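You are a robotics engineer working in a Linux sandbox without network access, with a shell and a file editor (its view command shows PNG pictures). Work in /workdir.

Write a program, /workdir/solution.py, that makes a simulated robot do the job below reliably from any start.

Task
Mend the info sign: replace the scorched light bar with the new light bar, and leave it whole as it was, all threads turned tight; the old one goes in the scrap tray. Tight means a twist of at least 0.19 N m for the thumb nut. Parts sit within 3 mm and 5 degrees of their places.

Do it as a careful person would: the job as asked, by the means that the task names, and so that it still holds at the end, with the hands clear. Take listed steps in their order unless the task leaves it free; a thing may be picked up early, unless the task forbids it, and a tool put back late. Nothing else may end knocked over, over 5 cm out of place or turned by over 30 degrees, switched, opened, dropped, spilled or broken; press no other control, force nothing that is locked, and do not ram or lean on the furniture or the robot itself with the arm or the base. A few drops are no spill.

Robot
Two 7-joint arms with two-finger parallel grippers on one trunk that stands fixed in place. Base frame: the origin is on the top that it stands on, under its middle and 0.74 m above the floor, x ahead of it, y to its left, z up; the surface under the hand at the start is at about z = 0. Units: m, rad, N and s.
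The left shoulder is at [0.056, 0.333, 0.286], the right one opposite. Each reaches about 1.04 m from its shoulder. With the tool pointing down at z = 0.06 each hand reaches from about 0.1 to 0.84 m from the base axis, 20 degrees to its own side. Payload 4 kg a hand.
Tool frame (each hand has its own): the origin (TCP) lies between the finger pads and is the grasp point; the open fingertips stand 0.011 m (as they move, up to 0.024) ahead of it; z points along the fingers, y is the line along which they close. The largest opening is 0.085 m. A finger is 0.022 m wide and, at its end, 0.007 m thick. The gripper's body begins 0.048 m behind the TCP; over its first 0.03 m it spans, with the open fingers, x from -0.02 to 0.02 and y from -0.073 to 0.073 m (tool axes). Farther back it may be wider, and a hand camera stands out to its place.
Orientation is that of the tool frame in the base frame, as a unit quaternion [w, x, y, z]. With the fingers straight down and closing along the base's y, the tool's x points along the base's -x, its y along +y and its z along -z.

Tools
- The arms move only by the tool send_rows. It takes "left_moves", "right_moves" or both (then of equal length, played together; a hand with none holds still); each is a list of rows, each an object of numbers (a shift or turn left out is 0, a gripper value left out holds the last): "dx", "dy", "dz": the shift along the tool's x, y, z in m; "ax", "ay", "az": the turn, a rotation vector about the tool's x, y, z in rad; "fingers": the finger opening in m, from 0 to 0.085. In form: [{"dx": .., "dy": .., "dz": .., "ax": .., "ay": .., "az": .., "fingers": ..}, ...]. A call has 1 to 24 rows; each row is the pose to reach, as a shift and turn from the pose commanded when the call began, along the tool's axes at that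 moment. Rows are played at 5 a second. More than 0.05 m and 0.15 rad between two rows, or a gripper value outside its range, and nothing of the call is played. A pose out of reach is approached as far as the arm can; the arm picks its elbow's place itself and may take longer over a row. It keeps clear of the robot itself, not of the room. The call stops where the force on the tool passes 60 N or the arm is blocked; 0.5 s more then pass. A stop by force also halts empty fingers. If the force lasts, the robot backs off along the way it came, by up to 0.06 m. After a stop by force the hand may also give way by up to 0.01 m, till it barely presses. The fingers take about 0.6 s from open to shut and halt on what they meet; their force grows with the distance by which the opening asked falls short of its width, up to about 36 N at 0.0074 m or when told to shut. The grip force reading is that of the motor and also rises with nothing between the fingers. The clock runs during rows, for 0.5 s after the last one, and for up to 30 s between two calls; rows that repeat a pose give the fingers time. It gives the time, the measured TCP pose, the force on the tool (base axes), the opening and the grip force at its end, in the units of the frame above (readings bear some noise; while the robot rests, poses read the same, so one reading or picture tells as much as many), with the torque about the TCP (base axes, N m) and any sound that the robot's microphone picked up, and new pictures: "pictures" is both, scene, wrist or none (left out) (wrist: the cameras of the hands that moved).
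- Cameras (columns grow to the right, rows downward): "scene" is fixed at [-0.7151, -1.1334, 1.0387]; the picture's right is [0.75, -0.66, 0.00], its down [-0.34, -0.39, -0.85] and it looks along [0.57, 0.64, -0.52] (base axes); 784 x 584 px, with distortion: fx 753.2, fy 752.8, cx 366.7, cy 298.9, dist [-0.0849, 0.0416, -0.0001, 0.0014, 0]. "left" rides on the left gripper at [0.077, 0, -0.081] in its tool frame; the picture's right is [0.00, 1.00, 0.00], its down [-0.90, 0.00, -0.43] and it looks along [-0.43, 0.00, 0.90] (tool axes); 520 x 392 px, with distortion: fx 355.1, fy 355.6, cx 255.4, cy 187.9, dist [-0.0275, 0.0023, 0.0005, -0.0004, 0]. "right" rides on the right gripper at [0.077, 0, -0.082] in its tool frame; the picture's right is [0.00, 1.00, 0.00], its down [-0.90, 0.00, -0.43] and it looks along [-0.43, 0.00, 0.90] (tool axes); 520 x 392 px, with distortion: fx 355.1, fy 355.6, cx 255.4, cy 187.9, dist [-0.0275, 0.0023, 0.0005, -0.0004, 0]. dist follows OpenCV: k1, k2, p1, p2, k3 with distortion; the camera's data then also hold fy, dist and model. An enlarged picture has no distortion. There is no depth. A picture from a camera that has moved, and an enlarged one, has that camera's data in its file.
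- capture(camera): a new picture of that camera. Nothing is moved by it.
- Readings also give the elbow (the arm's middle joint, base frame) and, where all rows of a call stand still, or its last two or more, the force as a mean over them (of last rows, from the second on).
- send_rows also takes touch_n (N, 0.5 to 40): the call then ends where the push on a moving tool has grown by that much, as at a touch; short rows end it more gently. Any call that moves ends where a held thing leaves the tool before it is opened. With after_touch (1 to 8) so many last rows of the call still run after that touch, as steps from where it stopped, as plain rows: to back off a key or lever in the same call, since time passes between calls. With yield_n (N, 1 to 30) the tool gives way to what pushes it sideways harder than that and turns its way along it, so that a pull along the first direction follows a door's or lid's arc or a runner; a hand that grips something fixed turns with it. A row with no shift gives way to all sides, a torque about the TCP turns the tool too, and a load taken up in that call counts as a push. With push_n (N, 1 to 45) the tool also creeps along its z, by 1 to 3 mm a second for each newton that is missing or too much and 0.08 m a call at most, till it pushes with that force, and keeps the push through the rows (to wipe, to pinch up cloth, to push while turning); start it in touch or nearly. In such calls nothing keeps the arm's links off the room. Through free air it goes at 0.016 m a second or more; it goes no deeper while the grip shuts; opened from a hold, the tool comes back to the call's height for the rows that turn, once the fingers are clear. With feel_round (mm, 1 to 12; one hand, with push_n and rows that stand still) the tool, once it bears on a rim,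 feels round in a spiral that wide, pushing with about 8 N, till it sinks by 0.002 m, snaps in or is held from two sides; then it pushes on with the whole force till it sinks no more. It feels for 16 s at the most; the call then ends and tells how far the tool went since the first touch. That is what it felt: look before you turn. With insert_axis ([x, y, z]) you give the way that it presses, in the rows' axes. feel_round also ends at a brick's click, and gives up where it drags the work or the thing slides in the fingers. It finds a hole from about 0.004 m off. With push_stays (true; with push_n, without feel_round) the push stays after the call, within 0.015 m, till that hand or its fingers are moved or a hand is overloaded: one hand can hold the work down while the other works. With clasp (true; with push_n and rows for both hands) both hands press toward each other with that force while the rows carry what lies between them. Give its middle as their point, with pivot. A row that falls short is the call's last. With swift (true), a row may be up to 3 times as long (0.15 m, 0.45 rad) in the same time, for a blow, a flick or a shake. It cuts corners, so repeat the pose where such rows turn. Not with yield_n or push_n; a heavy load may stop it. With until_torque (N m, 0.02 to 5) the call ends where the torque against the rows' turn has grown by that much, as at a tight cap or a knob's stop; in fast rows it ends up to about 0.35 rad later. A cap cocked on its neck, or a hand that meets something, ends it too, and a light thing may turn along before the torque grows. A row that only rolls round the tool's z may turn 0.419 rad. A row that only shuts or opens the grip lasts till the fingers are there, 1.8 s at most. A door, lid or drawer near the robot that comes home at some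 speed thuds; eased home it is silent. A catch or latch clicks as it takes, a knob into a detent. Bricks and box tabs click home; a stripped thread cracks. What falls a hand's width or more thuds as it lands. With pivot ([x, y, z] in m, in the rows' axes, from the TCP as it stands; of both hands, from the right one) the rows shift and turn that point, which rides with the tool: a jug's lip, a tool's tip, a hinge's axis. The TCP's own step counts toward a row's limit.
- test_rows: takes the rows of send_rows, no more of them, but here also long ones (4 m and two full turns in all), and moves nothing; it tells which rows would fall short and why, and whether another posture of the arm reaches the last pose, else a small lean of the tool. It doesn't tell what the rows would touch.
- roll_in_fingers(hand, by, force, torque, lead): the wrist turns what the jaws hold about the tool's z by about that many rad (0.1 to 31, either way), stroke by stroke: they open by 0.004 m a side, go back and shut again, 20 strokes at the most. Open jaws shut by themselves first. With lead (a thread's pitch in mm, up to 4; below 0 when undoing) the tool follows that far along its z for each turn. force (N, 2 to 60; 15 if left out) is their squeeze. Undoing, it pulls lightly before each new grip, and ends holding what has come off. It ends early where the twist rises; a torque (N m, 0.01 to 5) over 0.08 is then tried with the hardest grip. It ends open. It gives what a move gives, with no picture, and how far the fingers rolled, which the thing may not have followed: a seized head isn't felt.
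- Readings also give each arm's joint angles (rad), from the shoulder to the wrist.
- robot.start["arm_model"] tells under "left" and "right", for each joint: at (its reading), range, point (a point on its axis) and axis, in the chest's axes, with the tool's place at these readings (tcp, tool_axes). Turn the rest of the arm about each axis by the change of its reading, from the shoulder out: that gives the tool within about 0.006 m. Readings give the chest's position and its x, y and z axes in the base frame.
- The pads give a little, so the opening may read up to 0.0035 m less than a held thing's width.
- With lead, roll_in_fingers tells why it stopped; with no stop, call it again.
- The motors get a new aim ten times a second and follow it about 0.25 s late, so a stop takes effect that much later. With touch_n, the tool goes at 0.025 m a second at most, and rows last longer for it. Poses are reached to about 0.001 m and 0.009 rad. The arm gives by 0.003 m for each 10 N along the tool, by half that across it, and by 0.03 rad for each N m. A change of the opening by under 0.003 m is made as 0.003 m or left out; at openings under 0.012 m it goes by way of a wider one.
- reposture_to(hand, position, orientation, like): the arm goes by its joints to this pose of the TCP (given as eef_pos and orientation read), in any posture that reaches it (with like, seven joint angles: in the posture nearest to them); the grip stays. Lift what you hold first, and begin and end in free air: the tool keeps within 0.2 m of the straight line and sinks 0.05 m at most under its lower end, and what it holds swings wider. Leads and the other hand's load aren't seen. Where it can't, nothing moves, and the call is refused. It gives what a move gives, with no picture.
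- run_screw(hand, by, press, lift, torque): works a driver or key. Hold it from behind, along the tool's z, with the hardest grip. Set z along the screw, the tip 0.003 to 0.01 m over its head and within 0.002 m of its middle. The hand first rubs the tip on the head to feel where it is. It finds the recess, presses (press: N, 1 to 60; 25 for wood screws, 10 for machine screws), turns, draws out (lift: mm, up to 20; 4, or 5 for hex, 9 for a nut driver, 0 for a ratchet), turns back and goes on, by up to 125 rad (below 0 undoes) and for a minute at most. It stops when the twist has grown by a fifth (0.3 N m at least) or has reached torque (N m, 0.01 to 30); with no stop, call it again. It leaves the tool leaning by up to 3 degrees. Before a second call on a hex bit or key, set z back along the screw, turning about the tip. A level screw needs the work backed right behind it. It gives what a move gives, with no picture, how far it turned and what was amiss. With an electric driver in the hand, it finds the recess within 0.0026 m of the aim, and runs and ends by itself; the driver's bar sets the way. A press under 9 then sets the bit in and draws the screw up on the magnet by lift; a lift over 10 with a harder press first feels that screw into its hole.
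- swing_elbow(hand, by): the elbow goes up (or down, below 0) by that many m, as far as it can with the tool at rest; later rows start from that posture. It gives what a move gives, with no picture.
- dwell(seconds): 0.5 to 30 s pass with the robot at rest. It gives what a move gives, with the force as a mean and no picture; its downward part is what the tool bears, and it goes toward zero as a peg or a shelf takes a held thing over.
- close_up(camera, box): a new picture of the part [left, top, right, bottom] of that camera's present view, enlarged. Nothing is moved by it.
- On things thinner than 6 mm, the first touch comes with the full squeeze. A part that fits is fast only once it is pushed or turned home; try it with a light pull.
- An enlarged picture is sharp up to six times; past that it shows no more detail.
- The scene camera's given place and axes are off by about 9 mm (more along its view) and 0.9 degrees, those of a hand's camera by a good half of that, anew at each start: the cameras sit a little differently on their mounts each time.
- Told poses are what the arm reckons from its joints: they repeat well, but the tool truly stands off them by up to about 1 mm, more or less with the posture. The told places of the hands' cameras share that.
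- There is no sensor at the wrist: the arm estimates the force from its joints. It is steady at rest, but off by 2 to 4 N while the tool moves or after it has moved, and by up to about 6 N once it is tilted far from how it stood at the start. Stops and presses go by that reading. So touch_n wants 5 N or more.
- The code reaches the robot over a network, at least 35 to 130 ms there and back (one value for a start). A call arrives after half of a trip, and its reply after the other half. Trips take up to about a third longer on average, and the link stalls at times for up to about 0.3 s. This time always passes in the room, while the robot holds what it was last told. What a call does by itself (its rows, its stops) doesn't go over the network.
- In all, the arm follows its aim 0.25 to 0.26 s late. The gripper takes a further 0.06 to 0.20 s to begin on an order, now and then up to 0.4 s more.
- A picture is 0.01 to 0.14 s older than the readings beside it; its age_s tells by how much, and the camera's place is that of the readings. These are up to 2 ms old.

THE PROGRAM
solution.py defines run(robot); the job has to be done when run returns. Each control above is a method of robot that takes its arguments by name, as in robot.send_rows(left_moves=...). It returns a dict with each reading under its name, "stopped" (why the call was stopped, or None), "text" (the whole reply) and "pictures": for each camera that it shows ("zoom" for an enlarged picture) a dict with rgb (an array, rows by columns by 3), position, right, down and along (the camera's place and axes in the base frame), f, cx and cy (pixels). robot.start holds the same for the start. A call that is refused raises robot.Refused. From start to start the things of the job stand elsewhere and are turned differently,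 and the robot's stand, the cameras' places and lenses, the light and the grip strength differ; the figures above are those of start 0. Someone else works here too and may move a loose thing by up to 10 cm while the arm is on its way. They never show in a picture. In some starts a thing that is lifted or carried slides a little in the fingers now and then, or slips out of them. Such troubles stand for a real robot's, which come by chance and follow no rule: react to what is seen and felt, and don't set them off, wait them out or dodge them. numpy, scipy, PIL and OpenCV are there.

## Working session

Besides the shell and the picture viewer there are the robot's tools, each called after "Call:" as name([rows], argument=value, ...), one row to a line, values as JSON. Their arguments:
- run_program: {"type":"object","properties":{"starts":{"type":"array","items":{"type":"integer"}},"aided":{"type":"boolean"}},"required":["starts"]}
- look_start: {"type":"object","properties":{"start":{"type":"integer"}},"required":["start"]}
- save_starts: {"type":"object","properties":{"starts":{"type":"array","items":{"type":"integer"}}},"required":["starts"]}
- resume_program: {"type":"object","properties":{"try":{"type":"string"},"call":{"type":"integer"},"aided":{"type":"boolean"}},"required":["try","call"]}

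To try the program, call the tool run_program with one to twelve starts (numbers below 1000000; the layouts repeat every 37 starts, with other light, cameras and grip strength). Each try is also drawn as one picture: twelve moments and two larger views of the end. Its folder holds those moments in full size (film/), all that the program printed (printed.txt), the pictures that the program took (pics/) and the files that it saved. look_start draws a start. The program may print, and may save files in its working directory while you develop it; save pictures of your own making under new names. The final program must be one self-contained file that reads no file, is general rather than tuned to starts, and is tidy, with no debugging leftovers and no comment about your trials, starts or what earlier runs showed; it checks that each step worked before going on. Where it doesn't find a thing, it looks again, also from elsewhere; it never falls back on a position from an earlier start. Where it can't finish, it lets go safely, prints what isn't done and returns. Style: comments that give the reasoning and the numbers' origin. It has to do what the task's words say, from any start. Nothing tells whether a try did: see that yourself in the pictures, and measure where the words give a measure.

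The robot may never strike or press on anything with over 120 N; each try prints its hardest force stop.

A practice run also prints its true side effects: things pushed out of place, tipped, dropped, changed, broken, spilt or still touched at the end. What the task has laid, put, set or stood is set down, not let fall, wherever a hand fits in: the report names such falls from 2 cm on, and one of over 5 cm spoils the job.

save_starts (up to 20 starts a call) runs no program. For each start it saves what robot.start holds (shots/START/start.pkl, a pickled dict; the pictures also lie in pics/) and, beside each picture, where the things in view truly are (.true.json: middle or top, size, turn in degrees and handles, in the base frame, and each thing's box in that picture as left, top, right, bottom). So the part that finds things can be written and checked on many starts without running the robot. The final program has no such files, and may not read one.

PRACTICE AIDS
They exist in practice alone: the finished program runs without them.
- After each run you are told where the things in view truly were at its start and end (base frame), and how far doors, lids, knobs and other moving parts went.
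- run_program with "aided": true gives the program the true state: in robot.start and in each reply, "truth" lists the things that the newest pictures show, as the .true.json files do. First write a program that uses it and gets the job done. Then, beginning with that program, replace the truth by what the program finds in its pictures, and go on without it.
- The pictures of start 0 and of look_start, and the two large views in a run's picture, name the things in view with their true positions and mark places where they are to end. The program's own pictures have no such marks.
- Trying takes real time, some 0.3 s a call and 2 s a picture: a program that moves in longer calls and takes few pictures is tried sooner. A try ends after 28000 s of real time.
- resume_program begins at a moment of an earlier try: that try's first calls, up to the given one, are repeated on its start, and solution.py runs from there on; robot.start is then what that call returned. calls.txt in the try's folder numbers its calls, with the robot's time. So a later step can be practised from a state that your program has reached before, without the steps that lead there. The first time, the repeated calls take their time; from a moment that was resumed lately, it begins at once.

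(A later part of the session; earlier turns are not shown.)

```bash
cd /workdir && cmp solution.py dev/final_073.py; for r in 275 272 273; do echo "=== $r"; awk '/SHOVED.*bar/{f=1} f' runs/074_start$r/log.txt | sed -e 's/ q \[[^]]*\]//' | grep -E "draw_out|push_n|touch_n|recognise" | cut -c1-230 | head -9; done; echo; echo NUTS; for r in 273 275 268; do echo "=== $r"; awk '/SHOVED.*nut/{f=1} f' runs/074_start$r/log.txt | sed -e 's/ q \[[^]]*\]//' | grep -E "draw_out|push_n|touch_n|recognise" | cut -c1-230 | head -8; done
```

```text
=== 275
 340  839.5 recognise_bar (575.7 -87.9 0.7 | -0.05 -0.78 90.57) tilt 1 z-axis [-0.   -0.01  1.  ] s1.00 n129 TRUE [577. -89.] z0 y-90.0 t0
 340  839.5 == draw_out new bar
 343  849.5     R send 24x{'dx': 0.0162, 'dy': -0.0001, 'dz': 0.0446, 'ax': -0.0018, 'ay': 0.0003, 'az': 0.0003} {'touch_n': 6} -> (563.4 -87.8 95.1 | -0.23 -19.63 0.00) F [ 0.6  0.1 -0.7] Tz 0.1 w 0.0  
 344  854.9     R send 24x{'dx': 0.0162, 'dy': 0.0001, 'dz': 0.0446, 'ax': -0.0033, 'ay': 0.0005, 'az': 0.0006} {'touch_n': 6} -> (563.4 -87.7 48.1 | 0.13 -19.52 -0.12) F [ 0.8 -0.7 -2.4] Tz 0.06 w 0.0  
 345  856.7     R send 6x{'dx': 0.0035, 'dy': -0.0003, 'dz': 0.0097, 'ax': 0.0016, 'ay': -0.0013, 'az': -0.0023} {'touch_n': 6} -> (563.5 -87.6 38.2 | 0.13 -19.52 -0.12) F [ 1.1  0.1 -2.2] Tz 0.05 w 0.0  
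 375  939.0 recognise_bar (575.6 -87.9 0.9 | -0.06 -1.01 90.70) tilt 1 z-axis [-0.   -0.02  1.  ] s1.00 n129 TRUE [577. -89.] z0 y-90.0 t0
 375  939.0 == draw_out new bar
 378  948.7     R send 24x{'dx': 0.0164, 'dy': -0.0002, 'dz': 0.0446, 'ax': 0.0016, 'ay': 0.0003, 'az': -0.0012} {'touch_n': 6} -> (563.2 -87.9 95.3 | 0.25 -19.63 -0.12) F [ 1.5 -0.2 -1.8] Tz 0.02 w 0.0  
 379  954.1     R send 24x{'dx': 0.0161, 'dy': -0.0003, 'dz': 0.0446, 'ax': 0.003, 'ay': 0.0005, 'az': -0.0022} {'touch_n': 6} -> (563.0 -88.6 47.9 | -0.23 -19.63 0.00) F [ 0.4 -2.1 -2.6] Tz 0.21 w 0.0  
=== 272
 342  810.4 recognise_bar (372.2 110.3 -1.7 | 0.07 0.33 53.96) tilt 0 z-axis [0. 0. 1.] s0.89 n188 TRUE [372. 112.] z0 y-126.0 t0
 342  810.4 == draw_out new bar
 345  821.1     L send 24x{'dx': 0.0163, 'dy': -0.0001, 'dz': 0.0446, 'ax': 0.0008, 'az': -0.0003} {'touch_n': 6} -> (382.9 104.1 93.4 | 0.11 -19.60 149.98) F [ 0.3  0.4 -0.4] Tz 0.04 w 0.0  
 346  826.5     L send 24x{'dx': 0.0158, 'dy': -0.0002, 'dz': 0.0437, 'ax': 0.0015, 'ay': 0.0001, 'az': -0.0005} {'touch_n': 6} -> (383.1 104.5 46.1 | -0.20 -19.79 150.09) F [-1.1 -0.5 -0.9] Tz -0.17 w 0.0  
 347  828.6     L send 6x{'dx': 0.0036, 'dy': 0.0004, 'dz': 0.0101, 'ax': -0.003, 'ay': 0.0036, 'az': 0.0021} {'touch_n': 6} -> (383.2 104.1 38.7 | 0.19 -19.47 149.98) F [-0.7 -0.1 -0.2] Tz -0.05 w 0.0 STOP stopped in row 6 (left 
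 348  832.0     L send 14x{'dx': 0.0376, 'dz': -0.0136} {'push_n': 8} -> (409.1 89.1 26.3 | 0.01 -19.98 149.84) F [-7.   3.7 13.6] Tz -0.09 w 0.0  
 387  921.4 recognise_bar (369.7 114.5 7.0 | -57.30 0.21 -126.70) tilt 90 z-axis [ 0.8 -0.6  0. ] s1.00 n147 TRUE [376. 110.] z0 y-127.0 t90
 387  921.4 == draw_out new bar
 393  940.9     L send 24x{'dx': 0.0163, 'dy': -0.0001, 'dz': 0.0447, 'ay': 0.0003, 'az': -0.0002} {'touch_n': 6} -> (386.0 103.8 93.5 | -0.07 -19.76 149.98) F [ 0.  -0.1  0.9] Tz 0.22 w 0.0  
=== 273
 463 1216.4 recognise_bar (604.4 50.9 -0.0 | 0.01 -0.21 82.09) tilt 0 z-axis [-0. -0.  1.] s1.00 n258 TRUE [603.  50.] z0 y82.0 t0
 463 1216.4 == draw_out new bar

NUTS
=== 273
 165  429.6 recognise_nut (605.6 99.1 2.9 | 0.00 -0.00 0.00) tilt 0 z-axis [-0. -0.  1.] s0.96 n55 TRUE [606. 100.] z0 y39.0 t0
 165  429.6 == draw_out thumb nut
 168  438.3     R send 24x{'dx': 0.0163, 'dz': 0.0445, 'ax': -0.0016, 'ay': 0.0008, 'az': -0.0013} {'touch_n': 6} -> (597.4 91.9 97.6 | 0.02 -19.72 60.37) F [0.3 0.6 0.6] Tz -0.18 w 0.0  
 169  443.7     R send 24x{'dx': 0.0162, 'dy': -0.0001, 'dz': 0.0446, 'ax': 0.0021, 'ay': 0.0019, 'az': 0.005} {'touch_n': 6} -> (597.6 91.6 50.2 | 0.02 -19.66 59.79) F [-0.3  0.5  1.1] Tz -0.17 w 0.0  
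 170  445.5     R send 6x{'dx': 0.0031, 'dy': 0.0002, 'dz': 0.0095, 'ax': -0.0009, 'ay': 0.0011, 'az': -0.0035} {'touch_n': 6} -> (596.8 92.2 42.0 | 0.02 -19.66 59.79) F [-0.5 -1.5  2.4] Tz -0.09 w 0.0  
 199  531.1 recognise_nut (608.0 99.8 -1.1 | 0.00 -0.00 0.00) tilt 0 z-axis [-0. -0.  1.] s1.00 n55 TRUE [606. 101.] z0 y39.0 t0
 199  531.1 == draw_out thumb nut
 202  541.2     L send 24x{'dx': -0.0163, 'dy': 0.0001, 'dz': 0.0445, 'ax': -0.0018, 'ay': -0.0007, 'az': -0.0007} {'touch_n': 6} -> (599.8 92.4 93.3 | -0.24 19.68 -120.05) F [-2.3  0.9  2.5] Tz -0.01 w 0.0  
=== 275
 170  459.4 recognise_nut (575.1 -85.4 -3.2 | -0.00 0.00 -0.00) tilt 0 z-axis [0. 0. 1.] s1.00 n55 TRUE [572. -86.] z0 y-135.0 t0
 170  459.4 == draw_out thumb nut
 173  467.9     R send 24x{'dx': 0.0162, 'dy': 0.0001, 'dz': 0.0446, 'ay': 0.0003} {'touch_n': 6} -> (562.8 -84.9 91.5 | -0.02 -19.63 0.12) F [-0.4 -0.1 -0.8] Tz 0.15 w 0.0  
 174  473.3     R send 24x{'dx': 0.0162, 'dy': -0.0004, 'dz': 0.0446, 'ax': 0.0003, 'ay': 0.0005, 'az': 0.0016} {'touch_n': 6} -> (562.9 -85.5 44.1 | -0.02 -19.63 0.12) F [ 0.8 -1.  -0.9] Tz 0.15 w 0.0  
 175  474.9     R send 6x{'dx': 0.0035, 'dy': 0.0001, 'dz': 0.0094, 'ax': 0.0003, 'ay': 0.0006, 'az': 0.002} {'touch_n': 6} -> (563.0 -85.9 42.0 | 0.00 -19.63 0.00) F [ 1.7 -1.5 -1.2] Tz 0.08 w 0.0 STOP stopped in row 5 (right han
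 176  478.3     R send 14x{'dx': 0.0376, 'dz': -0.0137} {'push_n': 8} -> (528.2 -85.2 29.0 | 0.00 -19.63 0.00) F [ 1.  -1.9 -1.1] Tz 0.1 w 0.0  
 199  542.1 recognise_nut (563.8 -84.7 12.8 | -57.27 -0.00 88.59) tilt 88 z-axis [-1.    0.02  0.03] s1.00 n55 TRUE [557. -86.] z-6 y-90.0 t90
 211  569.2     L send 1x{'dx': -0.0299, 'dy': 0.0006, 'dz': 0.0169, 'ax': -0.0009, 'ay': 0.0017, 'az': 0.001} {'touch_n': 8} -> (534.8 -84.5 24.2 | -0.03 49.62 178.54) F [ 5.6 -1.5  5.9] Tz 0.45 w 0.0372  
=== 268
 155  406.9 recognise_nut (627.5 146.6 1.0 | 0.00 -0.00 0.00) tilt 0 z-axis [-0. -0.  1.] s0.96 n55 TRUE [627. 147.] z0 y44.0 t0
 155  406.9 == draw_out thumb nut
 158  415.8     R send 24x{'dx': 0.0163, 'dy': 0.0001, 'dz': 0.0447, 'ax': -0.0005, 'ay': -0.0007, 'az': -0.0003} {'touch_n': 6} -> (619.7 139.6 95.6 | -0.05 -19.52 59.95) F [ 1.1 -0.8  0.7] Tz 0.09 w 0.0  
 159  421.2     R send 24x{'dx': 0.0164, 'dy': 0.0002, 'dz': 0.0446, 'ax': -0.001, 'ay': -0.0012, 'az': -0.0005} {'touch_n': 6} -> (619.0 139.6 47.7 | -0.09 -19.37 59.95) F [ 0.5 -0.7 -0.4] Tz 0.01 w 0.0  
 160  422.9     R send 5x{'dx': 0.0031, 'dy': -0.0004, 'dz': 0.0089, 'ax': -0.0019, 'ay': -0.0041, 'az': -0.0005} {'touch_n': 6} -> (619.4 140.0 42.0 | 0.28 -19.82 59.95) F [-1.1 -2.4  4.6] Tz 0.1 w 0.0  
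 177  459.7 recognise_nut (627.7 145.8 2.4 | 0.00 -0.00 -0.00) tilt 0 z-axis [-0. -0.  1.] s0.98 n55 TRUE [627. 148.] z0 y44.0 t0
 177  459.7 == draw_out thumb nut
 180  468.4     R send 24x{'dx': 0.0162, 'dz': 0.0447, 'ax': 0.0001, 'ay': 0.0005, 'az': 0.0016} {'touch_n': 6} -> (619.7 138.4 96.5 | -0.15 -19.61 60.21) F [ 0.4 -1.4 -0.3] Tz 0.06 w 0.0  
```

```bash
cd /workdir && awk '/slipped/{f=1} f' runs/074_start274/log.txt | sed -e 's/ q \[[^]]*\]//' | grep -vE ' repo ' | cut -c1-250 | head -40; grep -B6 -m1 slipped runs/074_start274/log.txt | cut -c1-250
```

```text
 101  286.1 TROUBLE the thumb nut slipped out of the fingers
 102  287.1     L send 1x{'fingers': 0.008}  -> (41.4 -169.2 99.1 | 0.46 -0.12 -123.69) F [0.4 1.4 0.8] Tz -0.05 w 0.0082  
 103  287.9     L send 1x{'dy': 0.0001, 'dz': -0.01}  -> (41.2 -168.8 109.9 | 0.50 -0.27 -123.69) F [-0.9  0.2 -0.4] Tz -0.15 w 0.0082  
 104  289.3     L send 1x{'fingers': 0.085}  -> (41.2 -168.8 109.4 | 0.46 -0.12 -123.69) F [-0.6  0.1 -0.5] Tz -0.15 w 0.0853  
 104  289.3 == find thumb nut
 125  351.2 == identify thumb nut   
 125  351.2 guesses (26.3 -163.0 5.5 | -0.00 0.00 -0.00) s1.00 n85 (835.6 414.7 -0.0 | -0.00 0.00 0.00) s0.47 n55 (721.5 -295.1 0.8 | 0.00 -0.00 0.00) s0.33 n126 (826.8 388.5 0.5 | 0.00 -0.00 -0.00) s0.34 n82
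 139  393.3 TROUBLE the right arm finds no clear way
 139  393.3 == find thumb nut
 148  421.4 == identify thumb nut   
 148  421.4 guesses (27.9 -162.1 6.3 | 0.00 -0.00 -0.00) s0.91 n165 (34.5 -274.4 14.1 | -0.00 -0.00 -0.00) s0.31 n165 (-92.0 -408.2 2.8 | -0.00 -0.00 -0.00) s0.34 n110 (60.5 -271.4 -1.7 | 0.00 0.00 -0.00) s0.30 n165
 164  465.4 TROUBLE the right arm finds no clear way
 182  520.8 == identify thumb nut   
 182  520.8 guesses (28.0 -163.4 6.5 | -0.00 0.00 -0.00) s1.00 n141 (930.6 -227.5 -0.2 | 0.00 0.00 0.00) s0.74 n39 (797.4 -257.8 -0.4 | 0.00 0.00 0.00) s0.55 n55 (774.7 -268.3 -1.3 | 0.00 0.00 0.00) s0.49 n61
 197  564.9 TROUBLE the right arm finds no clear way
 197  564.9 == find thumb nut
 207  593.6 == identify thumb nut   
 207  593.6 guesses (27.7 -162.1 5.3 | 0.00 -0.00 -0.00) s0.92 n165 (61.6 -271.0 -6.2 | 0.00 0.00 -0.00) s0.32 n165 (-91.2 -408.2 0.5 | -0.00 0.00 -0.00) s0.34 n110 (18.3 -285.9 -4.0 | -0.00 -0.00 -0.00) s0.26 n165
 224  638.5     R swin  {'by': 0.3} -> (199.8 -620.1 449.5 | -0.07 -0.09 77.02) F [1.9 0.8 0.1] Tz 0.0 w 0.0853  TEXT ['right hand out of reach, approached as far as the arm can: row 1']
 224  638.5 TROUBLE the right arm finds no clear way
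 234  668.6     R swin  {'by': 0.3} -> (199.8 -620.1 449.5 | -0.07 -0.09 77.02) F [ 1.4  1.  -0.4] Tz 0.06 w 0.0853  TEXT ['right hand out of reach, approached as far as the arm can: row 1']
 242  690.8 == identify thumb nut   
 242  690.8 guesses (28.7 -163.5 6.6 | -0.00 0.00 0.00) s0.90 n109 (746.3 -362.3 0.7 | 0.00 0.00 -0.00) s0.51 n99 (766.7 -353.2 -0.9 | 0.00 0.00 0.00) s0.51 n73 (728.4 -315.1 -1.6 | 0.00 0.00 0.00) s0.45 n110
 256  732.5 TROUBLE the right arm finds no clear way
 256  732.5 == find thumb nut
 265  758.6 == identify thumb nut   
 265  758.6 guesses (27.9 -162.1 5.5 | 0.00 -0.00 0.00) s0.90 n165 (209.6 9.3 40.7 | -0.00 -0.00 0.00) s0.40 n83 (61.2 -271.2 -4.9 | 0.00 0.00 -0.00) s0.31 n165 (-90.7 -406.7 2.8 | -0.00 0.00 -0.00) s0.34 n110
 281  802.2 TROUBLE the right arm finds no clear way
 298  851.0 == identify thumb nut   
 298  851.0 guesses (27.9 -163.3 6.6 | -0.00 0.00 -0.00) s0.98 n85 (721.8 -293.4 -0.6 | -0.00 0.00 0.00) s0.43 n122 (827.1 386.7 0.3 | -0.00 -0.00 0.00) s0.36 n84 (826.6 254.0 0.6 | 0.00 0.00 -0.00) s0.31 n110
 312  892.8 TROUBLE the right arm finds no clear way
 312  892.8 == find thumb nut
 321  919.0 == identify thumb nut   
 321  919.0 guesses (27.8 -162.2 6.2 | 0.00 0.00 0.00) s0.90 n165 (183.0 -30.5 28.3 | -0.00 0.00 -0.00) s0.69 n26 (34.6 -274.2 13.4 | -0.00 -0.00 -0.00) s0.30 n165 (-92.4 -407.7 2.8 | -0.00 -0.00 -0.00) s0.33 n110
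 337  962.4 TROUBLE the right arm finds no clear way
 355 1016.3 == identify thumb nut   
 355 1016.3 guesses (28.4 -163.4 6.9 | -0.00 0.00 -0.00) s0.98 n144 (930.3 -227.7 -0.3 | 0.00 0.00 0.00) s0.76 n41 (796.6 -256.9 -0.7 | 0.00 0.00 0.00) s0.60 n55 (833.7 -278.5 -0.2 | 0.00 0.00 0.00) s0.51 n55
 358 1024.0     L swin  {'by': 0.3} -> (200.4 620.3 449.9 | -0.19 0.17 136.31) F [ 0.   1.2 -1.5] Tz -0.18 w 0.0853  TEXT ['left hand out of reach, approached as far as the arm can: row 1']
 371 1059.9 TROUBLE the right arm finds no clear way
 371 1059.9 == withdraw
  96  280.4 == lower left  
  97  281.3     L send 1x{'dx': -0.0001, 'dy': 0.0001, 'dz': -0.0148}  -> (182.1 -174.7 119.5 | 0.44 -0.17 -109.95) F [-0.1 -0.2 -4. ] Tz -0.22 w 0.0248 q [ 1.83  0.81  0.88  1.55 -0.67  1.1  -2.02]  
  98  283.1     L swin  {'by': 0.3} -> (181.5 -174.5 118.7 | 0.28 -0.20 -109.95) F [-0.5  0.2 -1.2] Tz -0.02 w 0.0248 q [ 1.56  0.69  0.37  1.54 -0.29  0.96 -2.32]  TEXT ['left hand out of reach, approached as far as the arm can: row 1']
  99  284.8     L repo   -> (40.6 -169.6 119.2 | 0.46 -0.12 -123.69) F [ 1.5 -0.4 -1.9] Tz -0.07 w 0.0248 q [ 1.62  0.64  0.02  1.6  -0.01  0.9  -2.59]  
 100  284.8 check_hold thumb nut (38.9 -170.1 85.6 | -0.07 0.10 -134.89) d [ 0.81 -0.54  0.04  0.   -0.   -0.  ] s0.94 n36 fits 1 TRUE [  40. -170.] z85 y-95.0 t0
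 101  286.1     L send 2x{'dx': 0.0009, 'dy': 0.0003, 'dz': 0.0736, 'ax': -0.0009, 'ay': -0.002, 'az': 0.0019} {'touch_n': 8} -> (41.3 -169.2 99.3 | 0.46 -0.12 -123.69) F [0.2 1.5 0.7] Tz -0.05 w 0.0 q [ 1.62  0.67  0.02  1.62 -0.01  0.85 -2.58] STOP
 101  286.1 TROUBLE the thumb nut slipped out of the fingers
```

```bash
cd /workdir; ls; ls dev; wc -l src/*.py solution.py; diff <(cat dev/final_073.py) solution.py && echo same
```

```text
dev
pics
runs
shots
solution.py
src
src_027
src_040
src_042
src_044
src_046
src_062
start0
alias.py
build.py
ctx.sh
dims.py
dims2.py
ed.py
ends.py
exp_drop.py
exp_hem.py
exp_retry.py
exp_rim.py
fake.py
fin.py
final_060.py
final_062.py
final_073.py
first.py
hooks.py
inside.py
leaf2.py
lg.sh
lib.py
lst.py
m.jpg
m005.jpg
m011.jpg
m012.jpg
m014.jpg
m2.jpg
m_ends.jpg
mont.py
ov.py
plan.png
plan.py
pv.py
rec.py
seat.py
sheet0.jpg
sheet1.jpg
sheet2.jpg
sheet3.jpg
single.py
st.py
survey.py
t1.py
t10.py
t11.py
t12.py
t13.py
t14.py
t15.py
t2.py
t20.py
t21.py
t219.py
t219b.py
t22.py
t220.py
t23.py
t24.py
t25.py
t26.py
t27.py
t28.py
t3.py
t30.py
t31.py
t32.py
t33.py
t34.py
t35.py
t36.py
t4.py
t5.py
t6.py
t7.py
t8.py
t9.py
tight.py
twoarm.py
x1.py
x10.py
x11.py
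x12.py
x13.py
x14.py
x15.py
x16.py
x17.py
x18.py
x2.py
x3.py
x4.py
x5.py
x6.py
x7.py
x8.py
x9.py
xlib.py
    82 src/a_geometry.py
   180 src/b_shapes.py
   292 src/c_vision.py
   331 src/d_arm.py
  1143 src/e_job.py
  1986 solution.py
  4014 total
same
```

```bash
cd /workdir; cat src/e_job.py | head -520
```

```text
# ---------------------------------------------------------------- the job

HOVER = 0.10            # a hand looks from this far over a grasp, with the part and its seat in view
NEAR = 0.035            # and again from this far, where the open fingers are still clear of it
TRIES = 8               # at each step
SEATED = 0.002          # the task allows 3 mm; a part that rides on an edge is off by 4 mm or more
PITCH = 0.001           # of the thread
THREAD_TURNS = 6        # from where a nut's thread takes until it bears on the frame
TIGHT = 0.3             # N m: the 0.19 asked for, and the scatter of the readings on top
TUMBLED = 45 * DEG      # a part that is tilted more lies on its side or back
LANE = 0.022            # from a slot's middle to the gap between its cradles and the next ones
BEYOND_BARS = 0.104     # along the housing: a finger there is 3 mm from the bars and 4 mm from the wall
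MEETING = (0.38, 0.0, 0.17)    # where the hands meet in a V: over the sign, and short of the leaflet
BENCH = Plan((-0.1, -0.85), (1.0, 0.85), 0.005)    # all that the hands reach


class Part(Thing):
    """A thing that gets carried. `grasps` are tool poses in its frame, each with a cost for being
    less sure than the best. `entry` is how far over its seat it meets what guides it there."""

    def __init__(self, name, shape, seat, width, entry, grasps):
        super().__init__(shape, np.eye(4), name)
        self.seat, self.width, self.entry = seat, width, entry
        self.grasps, self.costs = map(np.array, zip(*grasps))
        self.gape = width + 0.012    # leaves the fingers room between two bars or beside the wall
        self.inside = None           # its pose in the sign's frame, while it sits there


def grasp(x, y, tip_height, yaw, tilt=0.0):
    """The tool pose that puts the lowest corner of the closed fingers at a height over a point."""
    tip = pointing_down(x, y, tip_height + 0.011 * abs(np.sin(tilt)), yaw, tilt)
    return tip @ motion((0, 0, -finger_reach(0)))


def make_nut(side):
    # The fingertips stay 1.5 mm over the frame's rail. The thread takes 6 mm over the seat, and
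    # the bore's mouth is 3 mm deep.
    return Part("thumb nut", NUT, level(side * STUD_X, 0, RIM_Z + EAR), 2 * NUT_RADIUS, 0.009,
                [(grasp(0, 0, RAIL_TOP - EAR + 0.0015, yaw), 0) for yaw in np.arange(8) * np.pi / 4])


def make_frame():
    # Held off a long rail's middle, so that the camera sees a corner.
    return Part("frame", FRAME, level(0, 0, RIM_Z), RAIL_WIDTH, STUD_TOP - RIM_Z,
                [(level(0, 0, 0, yaw) @ grasp(-0.045, y, 0.0025, 0), 0)
                 for yaw in (0, np.pi) for y in (-RAIL_Y, RAIL_Y)])


def make_face():
    # Held by the raised stem of the "i"; looking past the dot, the camera sees more of it.
    return Part("face", FACE, level(0, 0, FACE_Z), 0.022, RIM_Z - FACE_Z,
                [(grasp(0, -0.015, 0.008, -np.pi / 2), 0), (grasp(0, -0.015, 0.008, np.pi / 2), 0.1)])


def make_bar(name, shape):
    # Held 2 cm off its middle, the camera sees an end. Near an arm's column or at the end of its
    # reach it has to be taken with a leaning hand, or nearer to an end.
    return Part(name, shape, level(0, 0, SLOT_Z), BAR[1], 0.008,
                [(level(0, 0, 0, yaw) @ grasp(x, 0, 0.004, 0, tilt * DEG),
                  (tilt / 25) ** 2 + ((x + 0.02) / 0.06) ** 2)
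                 for yaw in (0, np.pi) for x in (-0.05, -0.02, 0.02, 0.05)
                 for tilt in (-40, -32, -24, -12, 0, 10, 20, 30, 40)])


def rolled_over(height, angle):
    """The motion that rolls a part of some height backwards round its x, through its middle."""
    return motion((0, 0, height / 2), (-angle, 0, 0)) @ motion((0, 0, -height / 2))


def rod_for(bar):
    """A plain rod that stands for a bar which has rolled over backwards, with the side up that is up."""
    rod = Part(bar.name, Shape([], BARE_BAR.boxes), None, ROD, bar.entry, zip(bar.grasps, bar.costs))
    rod.pose = bar.pose @ rolled_over(BAR[2], -round(tilt_of(bar.pose) / (np.pi / 2)) * np.pi / 2)
    rod.pose[2, 3] = max(rod.pose[2, 3], 0)
    return rod


def stand_ins(nut):
    """Ways to take a nut that has rolled over backwards round its x, best first. Each is a plain
    block that stands for the nut, and the block's pose over the spot where it is let go."""
    quarters = round(tilt_of(nut.pose) / (np.pi / 2))
    x, y, z = np.array([nut.width, nut.width, NUT_HEIGHT])[[0, 2, 1] if quarters == 1 else [0, 1, 2]] / 2
    pose = nut.pose @ motion((0, 0, NUT_HEIGHT / 2), (quarters * np.pi / 2, 0, 0))
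    # To turn it, the hand leans one way before a quarter turn and the other way after it, with the
    # fingertips 2 mm over the bench both times. Where there is no room for that, it is only moved.
    ways = [(2 * half, level(0, 0, z), [(grasp(0, 0, -0.004, yaw + end), 0) for end in (0, np.pi)])
            for half, yaw in ((x, np.pi / 2), (y, 0))]
    if abs(pose[2, 3] - z) < 0.0035:
        pose = relevel(pose, z)
        ways.insert(0, (2 * x, motion((0, 0, y), (np.pi / 2, 0, 0)), [
            (grasp(0, 0.002 - y + 0.011 * np.cos(tilt), 0.002 - z, np.sign(tilt) * np.pi / 2, tilt), 0)
            for tilt in (-30 * DEG, 60 * DEG)]))
    for width, release, grasps in ways:
        block = Part(nut.name, Shape([], [box(x, y, -z, z)]), None, width, 0.008, grasps)
        block.pose = pose
        yield block, release


def relevel(pose, height):
    """A pose with its tilt taken out, at a given height."""
    return level(*pose[:2, 3], height, yaw_of(pose))


def merit(thing):
    """Ranks fits: many edge points are good, but a high share of them matters far more."""
    return thing.shown * thing.support ** 4


def likeliest(shape, views, plan):
    """Where a big shape is. Each view is fitted alone, since the cameras may not be calibrated yet;
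    the clearest gives the pose, and all of them the support."""
    places = []
    for pose in search(shape, views, plan):
        fits = [fit(Thing(shape, pose), [view], reach=8) for view in views]
        place = Thing(shape, max(fits, key=merit).pose)
        place.shown = sum(one.shown for one in fits)
        place.support = sum(one.shown * one.support for one in fits) / max(place.shown, 1)
        places.append(place)
    return max(places, key=merit)


def same_way_round(pose, known):
    """Of a pose and its twin that is turned end for end, the one that is nearer to a known pose."""
    return pose @ level(0, 0, 0, np.pi * (pose[:3, 0] @ known[:3, 0] < 0))


def lies_at(shape, pose, place):
    """Whether a shape lies flat at a place. One end that rides on an edge shows best in the slant.
    Sideways, a seat holds it closer than the cameras tell."""
    off = apply(pose, shape.corners()) - apply(place, shape.corners())
    height, slant, aside = off[:, 2].mean(), np.ptp(off[:, 2]), length(off[:, :2]).max()
    return abs(height) < SEATED and slant < 1.5 * SEATED and aside < 2 * SEATED


def is_scorched(pose, views):
    """Whether the bar at a pose is dark along its middle: the burn has a quarter of the ends' light."""
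    middle, ends = (np.median([view.sample(GREEN, view.project(apply(pose, [[(x, 0, BAR[2]) for x in xs]])))
                               for view in views]) for xs in (np.linspace(-0.03, 0.03, 13), (-0.085, 0.085)))
    return middle < 0.5 * ends


def top_brightness(pose, views):
    """The darkest spot near the middle of a nut's top against the rest of it: 1 for the closed end,
    0.1 to 0.4 for the bore, and half way if no view faces it."""
    top = pose @ level(0, 0, NUT_HEIGHT)
    eyes = np.array([apply(inverse(top), view.pose[:3, 3]) for view in views])
    facing = eyes[:, 2] / length(eyes)
    if facing.max() < 0.3:
        return 0.7
    view = views[np.argmax(facing)]
    middle, ring = (view.sample(GREEN, view.project(apply(top, [np.c_[circle(radius), np.zeros(73)]])))
                    for radius in (0.0015, 0.008))
    return middle.min() / np.median(ring)


class Job:
    """What is known of the things, and the steps of the work. Each step may be begun again from any
    state that a Trouble has left."""

    def __init__(self, robot):
        self.room = Room()
        self.arms = left, right = [Arm(robot, name, self.room) for name in ("left", "right")]
        left.other, right.other = right, left
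        self.sign, self.tray = Thing(HOUSING, np.eye(4), "sign"), Thing(TRAY, np.eye(4), "scrap tray")
        self.nuts, self.frame, self.face = [make_nut(side) for side in (1, -1)], make_frame(), make_face()
        self.old_bar, self.new_bar = make_bar("scorched bar", OLD_BAR), make_bar("new bar", NEW_BAR)
        self.good_bars = [make_bar("light bar", NEW_BAR) for _ in SLOT_YS[1:]]
        self.parts = [*self.nuts, self.frame, self.face, self.old_bar, *self.good_bars]
        for part in self.parts:
            part.inside = part.seat
        self.parts.append(self.new_bar)
        self.bench = None    # where on BENCH things may be set down
        self.home = None     # where the sign stood at first
        self.berth = None    # where it is worked on
        self.lay_by = None   # the place that is kept free for the frame, with the face on it
        self.lookouts = itertools.cycle([(0.40, 0.8), (0.47, 0.4), (0.33, 1.15)])    # x and first yaw

    def things(self, but=None):
        """All things whose places are known."""
        return [thing for thing in (self.sign, self.tray, *self.parts) if thing is not but and not thing.lost]

    def use(self, arm):
        """Gets an arm ready to work, and the other one out of its way."""
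        arm.other.rest()
        if not arm.load:
            arm.rise()
            arm.grip(OPEN)

    def handiest(self, tools, opening, things=(), lifts=(0,), arms=None):
        """The arm and the one of some tool poses that suit each other best, or None for both."""
        arms = arms or [arm for arm in self.arms if not arm.load]
        costs = np.array([arm.strain(tools, opening, things, lifts) + 0.1 * arm.effort(tools) for arm in arms])
        if not np.isfinite(costs).any():
            return None, None
        which, best = np.unravel_index(np.argmin(costs), costs.shape)
        return arms[which], tools[best]

    # ---- looking

    def survey(self, height):
        """Views all round from over either half of the bench, each time from other places."""
        views, (ahead, first) = [], next(self.lookouts)
        for arm in self.arms:
            self.use(arm)
            yaws = arm.side * (first + np.arange(4) * np.pi / 2)
            tools = [pointing_down(ahead, arm.side * 0.30, height, yaw) for yaw in yaws]
            for tool in tools if arm.joints[6] > 0 else tools[::-1]:
                arm.travel(tool)
                views.append(arm.look())
        return views

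    def look_at(self, point, height, yaws=np.arange(16) * np.pi / 8, arms=None, tilt=0.0):
        """A view with a point in its middle, from a height and along the handiest of some yaws."""
        arm, tool = self.handiest([aimed_at(point, height, yaw, tilt) for yaw in yaws], OPEN, arms=arms)
        if not arm:
            return []
        self.use(arm)
        arm.travel(tool)
        return [arm.look()]

    def look_round(self, point, height, count, arms=None, first=0.0, tilt=0.0):
        """Views of a point from a number of sides, as far as the arms get there."""
        views = []
        for yaw in first + np.arange(count) * 2 * np.pi / count:
            views += self.look_at(point, height, yaw + np.linspace(-0.6, 0.6, 5), arms, tilt)
        return views

    def assembly(self):
        """The sign as it now looks."""
        if self.face.inside is None:
            shape = sum((CRADLES.at(level(0, y, SLOT_Z)) for y in SLOT_YS), HOUSING)
        else:
            rim = HOUSING if self.frame.inside is None else FRAME.at(self.frame.inside)
            shape = rim + FACE.at(self.face.inside)
        return Thing(shape, relevel(self.sign.pose, 0))

    def move_sign(self, pose):
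        """Notes a new pose of the sign, and with it of all parts that sit in it."""
        self.sign.pose = pose
        for part in self.parts:
            if part.inside is not None:
                part.pose = pose @ part.inside

    def measure(self, thing, views, hampered=False):
        """Brings a thing's pose up to date; it counts as lost if the views don't bear it out. A view
        that is `hampered` by a load and its shadow may only refine what is known, and counts only
        if it is clear one way or the other."""
        if not len(thing.shape.edges):
            return
        spread = STEADY if hampered else LOOSE if thing.rest is None else LYING
        if thing is self.sign:
            found = fit(self.assembly(), views, spread, others=self.things(thing))
        else:
            found = self.refit(thing, views, spread)
        if hampered and (found.shown < 45 or 0.45 < found.support < 0.7):
            return
        if found.support < 0.6 or found.shown < 12:
            thing.lost = True
            raise Trouble(f"the {thing.name} isn't where it was")
        if thing is self.sign:
            self.move_sign(found.pose)
        else:
            thing.pose = found.pose

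    def refit(self, thing, views, spread, start=None, reach=12):
        """A new fit of a thing, begun where it is thought to be unless another pose is given."""
        if start is None:
            start = thing.pose if thing.rest is None else relevel(thing.pose, thing.rest)
        # A fit may have caught on the wrong diodes, which costs it a quarter of its merit or more.
        # With no end of the bar in view all fit alike, and then the place that is known stays.
        slips = (0, -LED_PITCH, LED_PITCH) if thing.shape is NEW_BAR else (0,)
        fits = [fit(Thing(thing.shape, start @ motion((slip, 0, 0))), views, spread, reach, self.things(thing))
                for slip in slips]
        best = max(fits, key=merit)
        return best if merit(best) > 1.2 * merit(fits[0]) else fits[0]

    def get_bearings(self):
        """Finds everything, and calibrates both cameras on the closed sign."""
        views = self.survey(0.45)
        for arm in self.arms:
            balance_colours(arm.camera, [view for view in views if view.camera is arm.camera])
        sign = likeliest(SIGN, views, BENCH)
        leaflet = likeliest(LEAFLET, views, Plan(BENCH.low, BENCH.high, 0.01))
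        for name, found in (("sign", sign), ("leaflet", leaflet)):
            if found.support < 0.5:    # the cameras' errors still cost up to a third of it
                raise Trouble(f"the {name} wasn't found")
        self.room.leaflet = leaflet
        for arm in self.arms[::-1]:
            self.calibrate(arm, sign)
        self.move_sign(sign.pose)
        for view in views:
            view.refresh()
        fit(leaflet, views, reach=8)
        self.map_bench(views)
        for thing in (self.tray, self.new_bar):
            thing.lost = True
        for thing in (self.tray, self.new_bar):
            self.identify(thing, views, BENCH)
        self.home, self.berth = self.sign.pose, self.choose_berth()

    def calibrate(self, arm, sign):
        """Views from three sides and two heights tell a camera's mount apart from the sign's pose."""
        centre = sign.pose[:3, 3] + RIM_Z * UP
        far = self.look_round(centre, 0.32, 3, [arm])
        near = self.look_round(centre, 0.15, 3, [arm])
        if len(far) > 1 and near:
            fit(sign, far, reach=20, calibrate=True)
            sign.pose = relevel(sign.pose, 0)
            fit(sign, far + near, calibrate=True)
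        if len(far) < 2 or not near or sign.support < 0.8:
            arm.camera.mount = np.eye(4)
            raise Trouble(f"the {arm.name} camera's views of the sign don't agree")

    def map_bench(self, views):
        """The bare wood that the sign stands on. That leaves out the floor, the next bench beyond
        its seam and, with all behind the leaflet, the back board."""
        wood = cv2.medianBlur(bare_bench(views, BENCH).astype(np.uint8), 3)
        wood[apply(inverse(self.room.leaflet.pose), BENCH.points())[..., 1] > 0.09] = 0
        _, pieces = cv2.connectedComponents(cv2.erode(wood, np.ones((3, 3))), connectivity=4)
        around = pieces[(length(BENCH.xy - self.sign.pose[:2, 3]) < 0.2) & (pieces > 0)]
        if not len(around):
            raise Trouble("no bare bench was found")
        self.bench = pieces == np.bincount(around).argmax()

    def is_possible(self, thing, guess):
        """A lost thing can't be in the bench or in something else, such as its twin, and can't float."""
        middles, corners = apply(guess.pose, guess.shape.boxes.mean(1)), apply(guess.pose, guess.shape.corners())
        others = self.things(thing)
        borne = corners[:, 2].min() < 0.015 or any(other.gaps(corners).min() < 0.03 for other in others)
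        return borne and middles[:, 2].max() > 0 and all(other.gaps(middles).min() > 0 for other in others)

    def guesses(self, thing, views, plan, heights):
        """The likeliest places of a lost thing, best first."""
        others = self.things(thing)
        shapes = [thing.shape, BARE_BAR] if thing.shape in (OLD_BAR, NEW_BAR) else [thing.shape]
        guesses = [fit(Thing(shape, pose), views, LOOSE, 6, others) for shape in shapes for height in heights
                   for pose in search(shape, views, plan, height, others, most=8)]
        best = []
        for guess in sorted(guesses, key=merit, reverse=True):
            is_new = all(length((guess.pose - other.pose)[:2, 3]) > 0.01 for other in best)
            if self.is_possible(thing, guess) and is_new:
                best.append(guess)
        return best[:4]

    def look_aslant(self, point, yaw):
        """Views along a yaw and against it that look down at 45 degrees, so that they show walls."""
        return self.look_round(point, point[2] + 0.1, 2, first=yaw, tilt=-20 * DEG)

    def recognise_nut(self, nut, guess, views):
        """A nut may stand or lie in any way. The dark bore tells its underside from its top."""
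        others, free = self.things(nut), LOOSE / NUT.freedom
        standing = fit(Thing(NUT, guess.pose), views, LOOSE, 20, others)
        starts = [level(0, 0, 0, yaw) @ rolled_over(NUT_HEIGHT, np.pi / 2) for yaw in np.arange(4) * np.pi / 4]
        tilted = max((fit(Thing(NUT, standing.pose @ start), views, free, others=others)
                      for start in [np.eye(4), *starts]), key=merit)
        # With more freedom any outline fits a little better, so a tilt has to be borne out clearly.
        found, spread = (tilted, free) if merit(tilted) > 1.7 * merit(standing) else (standing, LOOSE)
        if found.support > 0.7:
            views = self.look_aslant(found.pose[:3, 3], np.arctan2(*found.pose[1::-1, 2])) or views
            fit(found, views, spread, others=others)
        flipped = found.pose @ rolled_over(NUT_HEIGHT, np.pi)
        found.pose = max(found.pose, flipped, key=lambda pose: top_brightness(pose, views))
        if tilt_of(found.pose) > TUMBLED:
            found.pose = found.pose @ level(0, 0, 0, np.arctan2(found.pose[2, 0], -found.pose[2, 1]))
        return found

    def recognise_bar(self, bar, guess, views):
        """A bar that shows no diodes from above is looked at from both sides. If it shows none
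        there either, it lies on its back."""
        found = self.refit(bar, views, LOOSE, guess.pose, reach=20)
        if found.support > 0.75 and is_scorched(found.pose, views) == (bar is self.old_bar):
            return found
        found = max((fit(Thing(face, guess.pose), views, LOOSE, 20, self.things(bar)) for face in BARE_FACES),
                    key=merit)
        # So plain an outline has to fit well all round: the housing's wall gets up to 0.85 from it.
        if found.support < 0.87 or found.shown < 0.9 * len(BARE_BAR.edges):
            found.support = 0.0
        elif self.is_possible(bar, found):
            views = self.look_aslant(found.pose[:3, 3], yaw_of(found.pose) + np.pi / 2)
            quarter = rolled_over(ROD, np.pi / 2)
            sides = [found.pose @ level(0, 0, 0, yaw) @ quarter for yaw in (0, np.pi)]
            best, side = max(((self.refit(bar, views, LYING, side), side) for side in sides),
                             key=lambda pair: merit(pair[0]))
            found.pose = side if best.support > 0.38 else side @ quarter    # 0.6 with diodes, 0.2 without
        return found

    def identify(self, thing, views, plan, heights=(0.0,)):
        """Looks closely, from two sides, at the likeliest places of a lost thing until one bears
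        it out. It may have come to lie aslant or on something else."""
        for guess in self.guesses(thing, views, plan, heights):
            close = self.look_round(guess.pose[:3, 3], 0.2, 2)
            if not close:
                continue
            if thing.shape is NUT:
                found = self.recognise_nut(thing, guess, close)
            elif thing.shape in (OLD_BAR, NEW_BAR):
                found = self.recognise_bar(thing, guess, close)
            else:
                start = guess.pose if thing is self.face else same_way_round(guess.pose, thing.pose)
                found = self.refit(thing, close, LOOSE, start, reach=20)
            if found.support > 0.7 and found.shown > 20 and self.is_possible(thing, found):
                corners = thing.shape.corners()
                on_bench = abs(apply(found.pose, corners) - corners)[:, 2].max() < 0.003
                thing.pose, thing.rest, thing.lost = found.pose, 0.0 if on_bench else None, False
                return
        raise Trouble(f"the {thing.name} wasn't found")

    def find_sign(self):
        """Looks at the sign from three sides, and searches round about if it isn't where it was."""
        sign, place = self.sign, self.sign.pose[:3, 3] * (1, 1, 0)
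        views = self.look_round(place, 0.36, 3)
        with contextlib.suppress(Trouble):
            self.measure(sign, views)
        if sign.lost:
            found = likeliest(self.assembly().shape, views, Plan.round(place, 0.25))
            self.move_sign(same_way_round(found.pose, sign.pose))
            sign.lost = False
            self.measure(sign, views)

    def find(self, thing):
        """Looks for a lost thing round where it last was, and then over the whole bench. A bar that
        has fallen into the housing is hard to make out, grey on white and rolled by any angle. So it
        is felt for there if it is seen there, or nowhere near."""
        heights = (0.0,) if thing is self.tray else (0.0, RIM_Z / 2, RIM_Z)
        is_bar = thing in (self.old_bar, self.new_bar)

        def look_nearby():
            if is_bar:    # if the sign has been shifted, a good bar in it could pass for the lost one
                self.find_sign()
            place = thing.pose[:3, 3] * (1, 1, 0)
            with contextlib.suppress(Trouble):
                self.identify(thing, self.look_round(place, 0.36, 3), Plan.round(place, 0.25), heights)

        look_nearby()
        if is_bar and (thing.lost or self.is_near_slot(thing)) and self.dredge(thing):
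            look_nearby()
        if thing.lost:
            self.identify(thing, self.survey(0.40), BENCH, heights)
        thing.inside = None
        if thing.shape is NUT:
            x, y, z = (inverse(self.sign.pose @ thing.seat) @ thing.pose)[:3, 3]
            if np.hypot(x, y) < 0.003 and z < NUT_HEIGHT:    # it is on its stud
                thing.inside = raised(thing.seat, np.clip(z, 0, PITCH * THREAD_TURNS))
                self.move_sign(self.sign.pose)

    def tell_bars_apart(self):
        """Finds which of the three slots holds the scorched bar; the new one will go there."""
        views = self.look_at(self.sign.pose[:3, 3], 0.22)
        seats = [level(0, y, SLOT_Z) for y in SLOT_YS]
        bars = [self.old_bar, *self.good_bars]
        for bar, seat in zip(bars, seats):
            bar.inside = seat
        self.move_sign(self.sign.pose)
        self.measure(self.sign, views)
        scorched = [is_scorched(self.sign.pose @ seat, views) for seat in seats]
        if sum(scorched) != 1:
            raise Trouble("it isn't clear which bar is scorched")
        for bar, index in zip(bars, np.argsort(scorched)[::-1]):
            bar.seat = bar.inside = seats[index]
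        self.new_bar.seat = self.old_bar.seat
        self.move_sign(self.sign.pose)

    # ---- choosing

    def spots(self, part, most=400):
        """Free places on the bench for a part, and a cost for each: nearer and roomier is better."""
        free = self.bench.astype(np.uint8)
        kept = [self.lay_by] if part in self.nuts and self.frame.inside is not None else []
        for thing in self.things(part) + kept:
            cells = (apply(thing.pose, thing.shape.corners())[:, :2] - BENCH.low) / BENCH.cell
            cv2.fillConvexPoly(free, cv2.convexHull(cells.astype(np.int32)), 0)
        room = cv2.distanceTransform(free, cv2.DIST_L2, 5) * BENCH.cell
        headroom = self.room.gaps(BENCH.points(0.1))
        half_x, half_y, _ = part.shape.corners().max(0)
        foot = np.array(list(itertools.product(np.linspace(-half_x, half_x, 11), np.linspace(-half_y, half_y, 7))))
        places = BENCH.xy[::4, ::4][room[::4, ::4] > half_y + 0.02]
        poses, costs = [], []
        for yaw in np.arange(1 if part.shape is NUT else 12) * np.pi / 6:
            covered = places[:, None] + foot @ level(0, 0, 0, yaw)[:2, :2].T
            rooms, headrooms = BENCH.at(room, covered).min(1), BENCH.at(headroom, covered).min(1)
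            for place, spare, above in zip(places, rooms, headrooms):
                if spare > 0.015 and above > 0.03:    # an open finger beside it, and the hand over it
                    poses.append(level(*place, 0, yaw))
                    costs.append(2 * length(place - part.pose[:2, 3]) + max(1 - spare / 0.06, 0)
                                 + max(1 - above / 0.15, 0))
        # Many of the best, and a few of all the others, in case that no hand gets at the best.
        order = np.argsort(costs)[np.unique((np.linspace(0, 1, most) ** 3 * len(costs)).astype(int))[:-1]]
        return np.reshape(poses, (-1, 4, 4))[order], np.array(costs)[order]

    def strains(self, part, poses, arms):
        """How awkward each grasp of a part is at each pose: an array by arm, pose and grasp."""
        tools = np.reshape(poses, (-1, 1, 4, 4)) @ part.grasps
        table = [arm.strain(tools, part.gape, self.things(part), (SHORTFALL, NEAR, HOVER))
                 + (0 if arm in arms else np.inf) for arm in self.arms]
        return np.reshape(table, (2, *tools.shape[:2]))

    def choose(self, part, goals, costs=0.0, arms=None, care=1):
        """The cost, arm, grasp and goal of the easiest way to bring a part to one of some goals.
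        `care` is how much it matters that the grasp is a sure one."""
        table = self.strains(part, part.pose, self.arms) + self.strains(part, goals, arms or self.arms)
        table += np.reshape(costs, (-1, 1)) + care * part.costs
        for rows, arm in zip(table, self.arms):
            there = arm.postures(np.reshape(goals, (-1, 1, 4, 4)) @ part.grasps).reshape(*rows.shape, 7)
            rows += 0.1 * np.max(abs(there - arm.postures(part.pose @ part.grasps)), 2)
        if not np.isfinite(table).any():
            return np.inf, None, None, None
        arm, goal, hold = np.unravel_index(np.argmin(table), table.shape)
        return table.min(), self.arms[arm], part.grasps[hold], goals[goal]

    def choose_or_stage(self, part, goals, arms=None, care=1):
        """Where no good grasp suits both ends, the part is first set down where it can be taken anew."""
        cost, *choice = self.choose(part, goals, 0, arms, care)
        if cost > 1.5:    # more awkward than a joint at its end
            spots, costs = self.spots(part, 200)
            at_goal = self.strains(part, goals, arms or self.arms).min(1, keepdims=True) + care * part.costs
            onward = (self.strains(part, spots, self.arms) + at_goal).min((0, 2))
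            staged, arm, hold, spot = self.choose(part, spots, costs / 4 + onward)
            if staged + 0.5 < cost:
```

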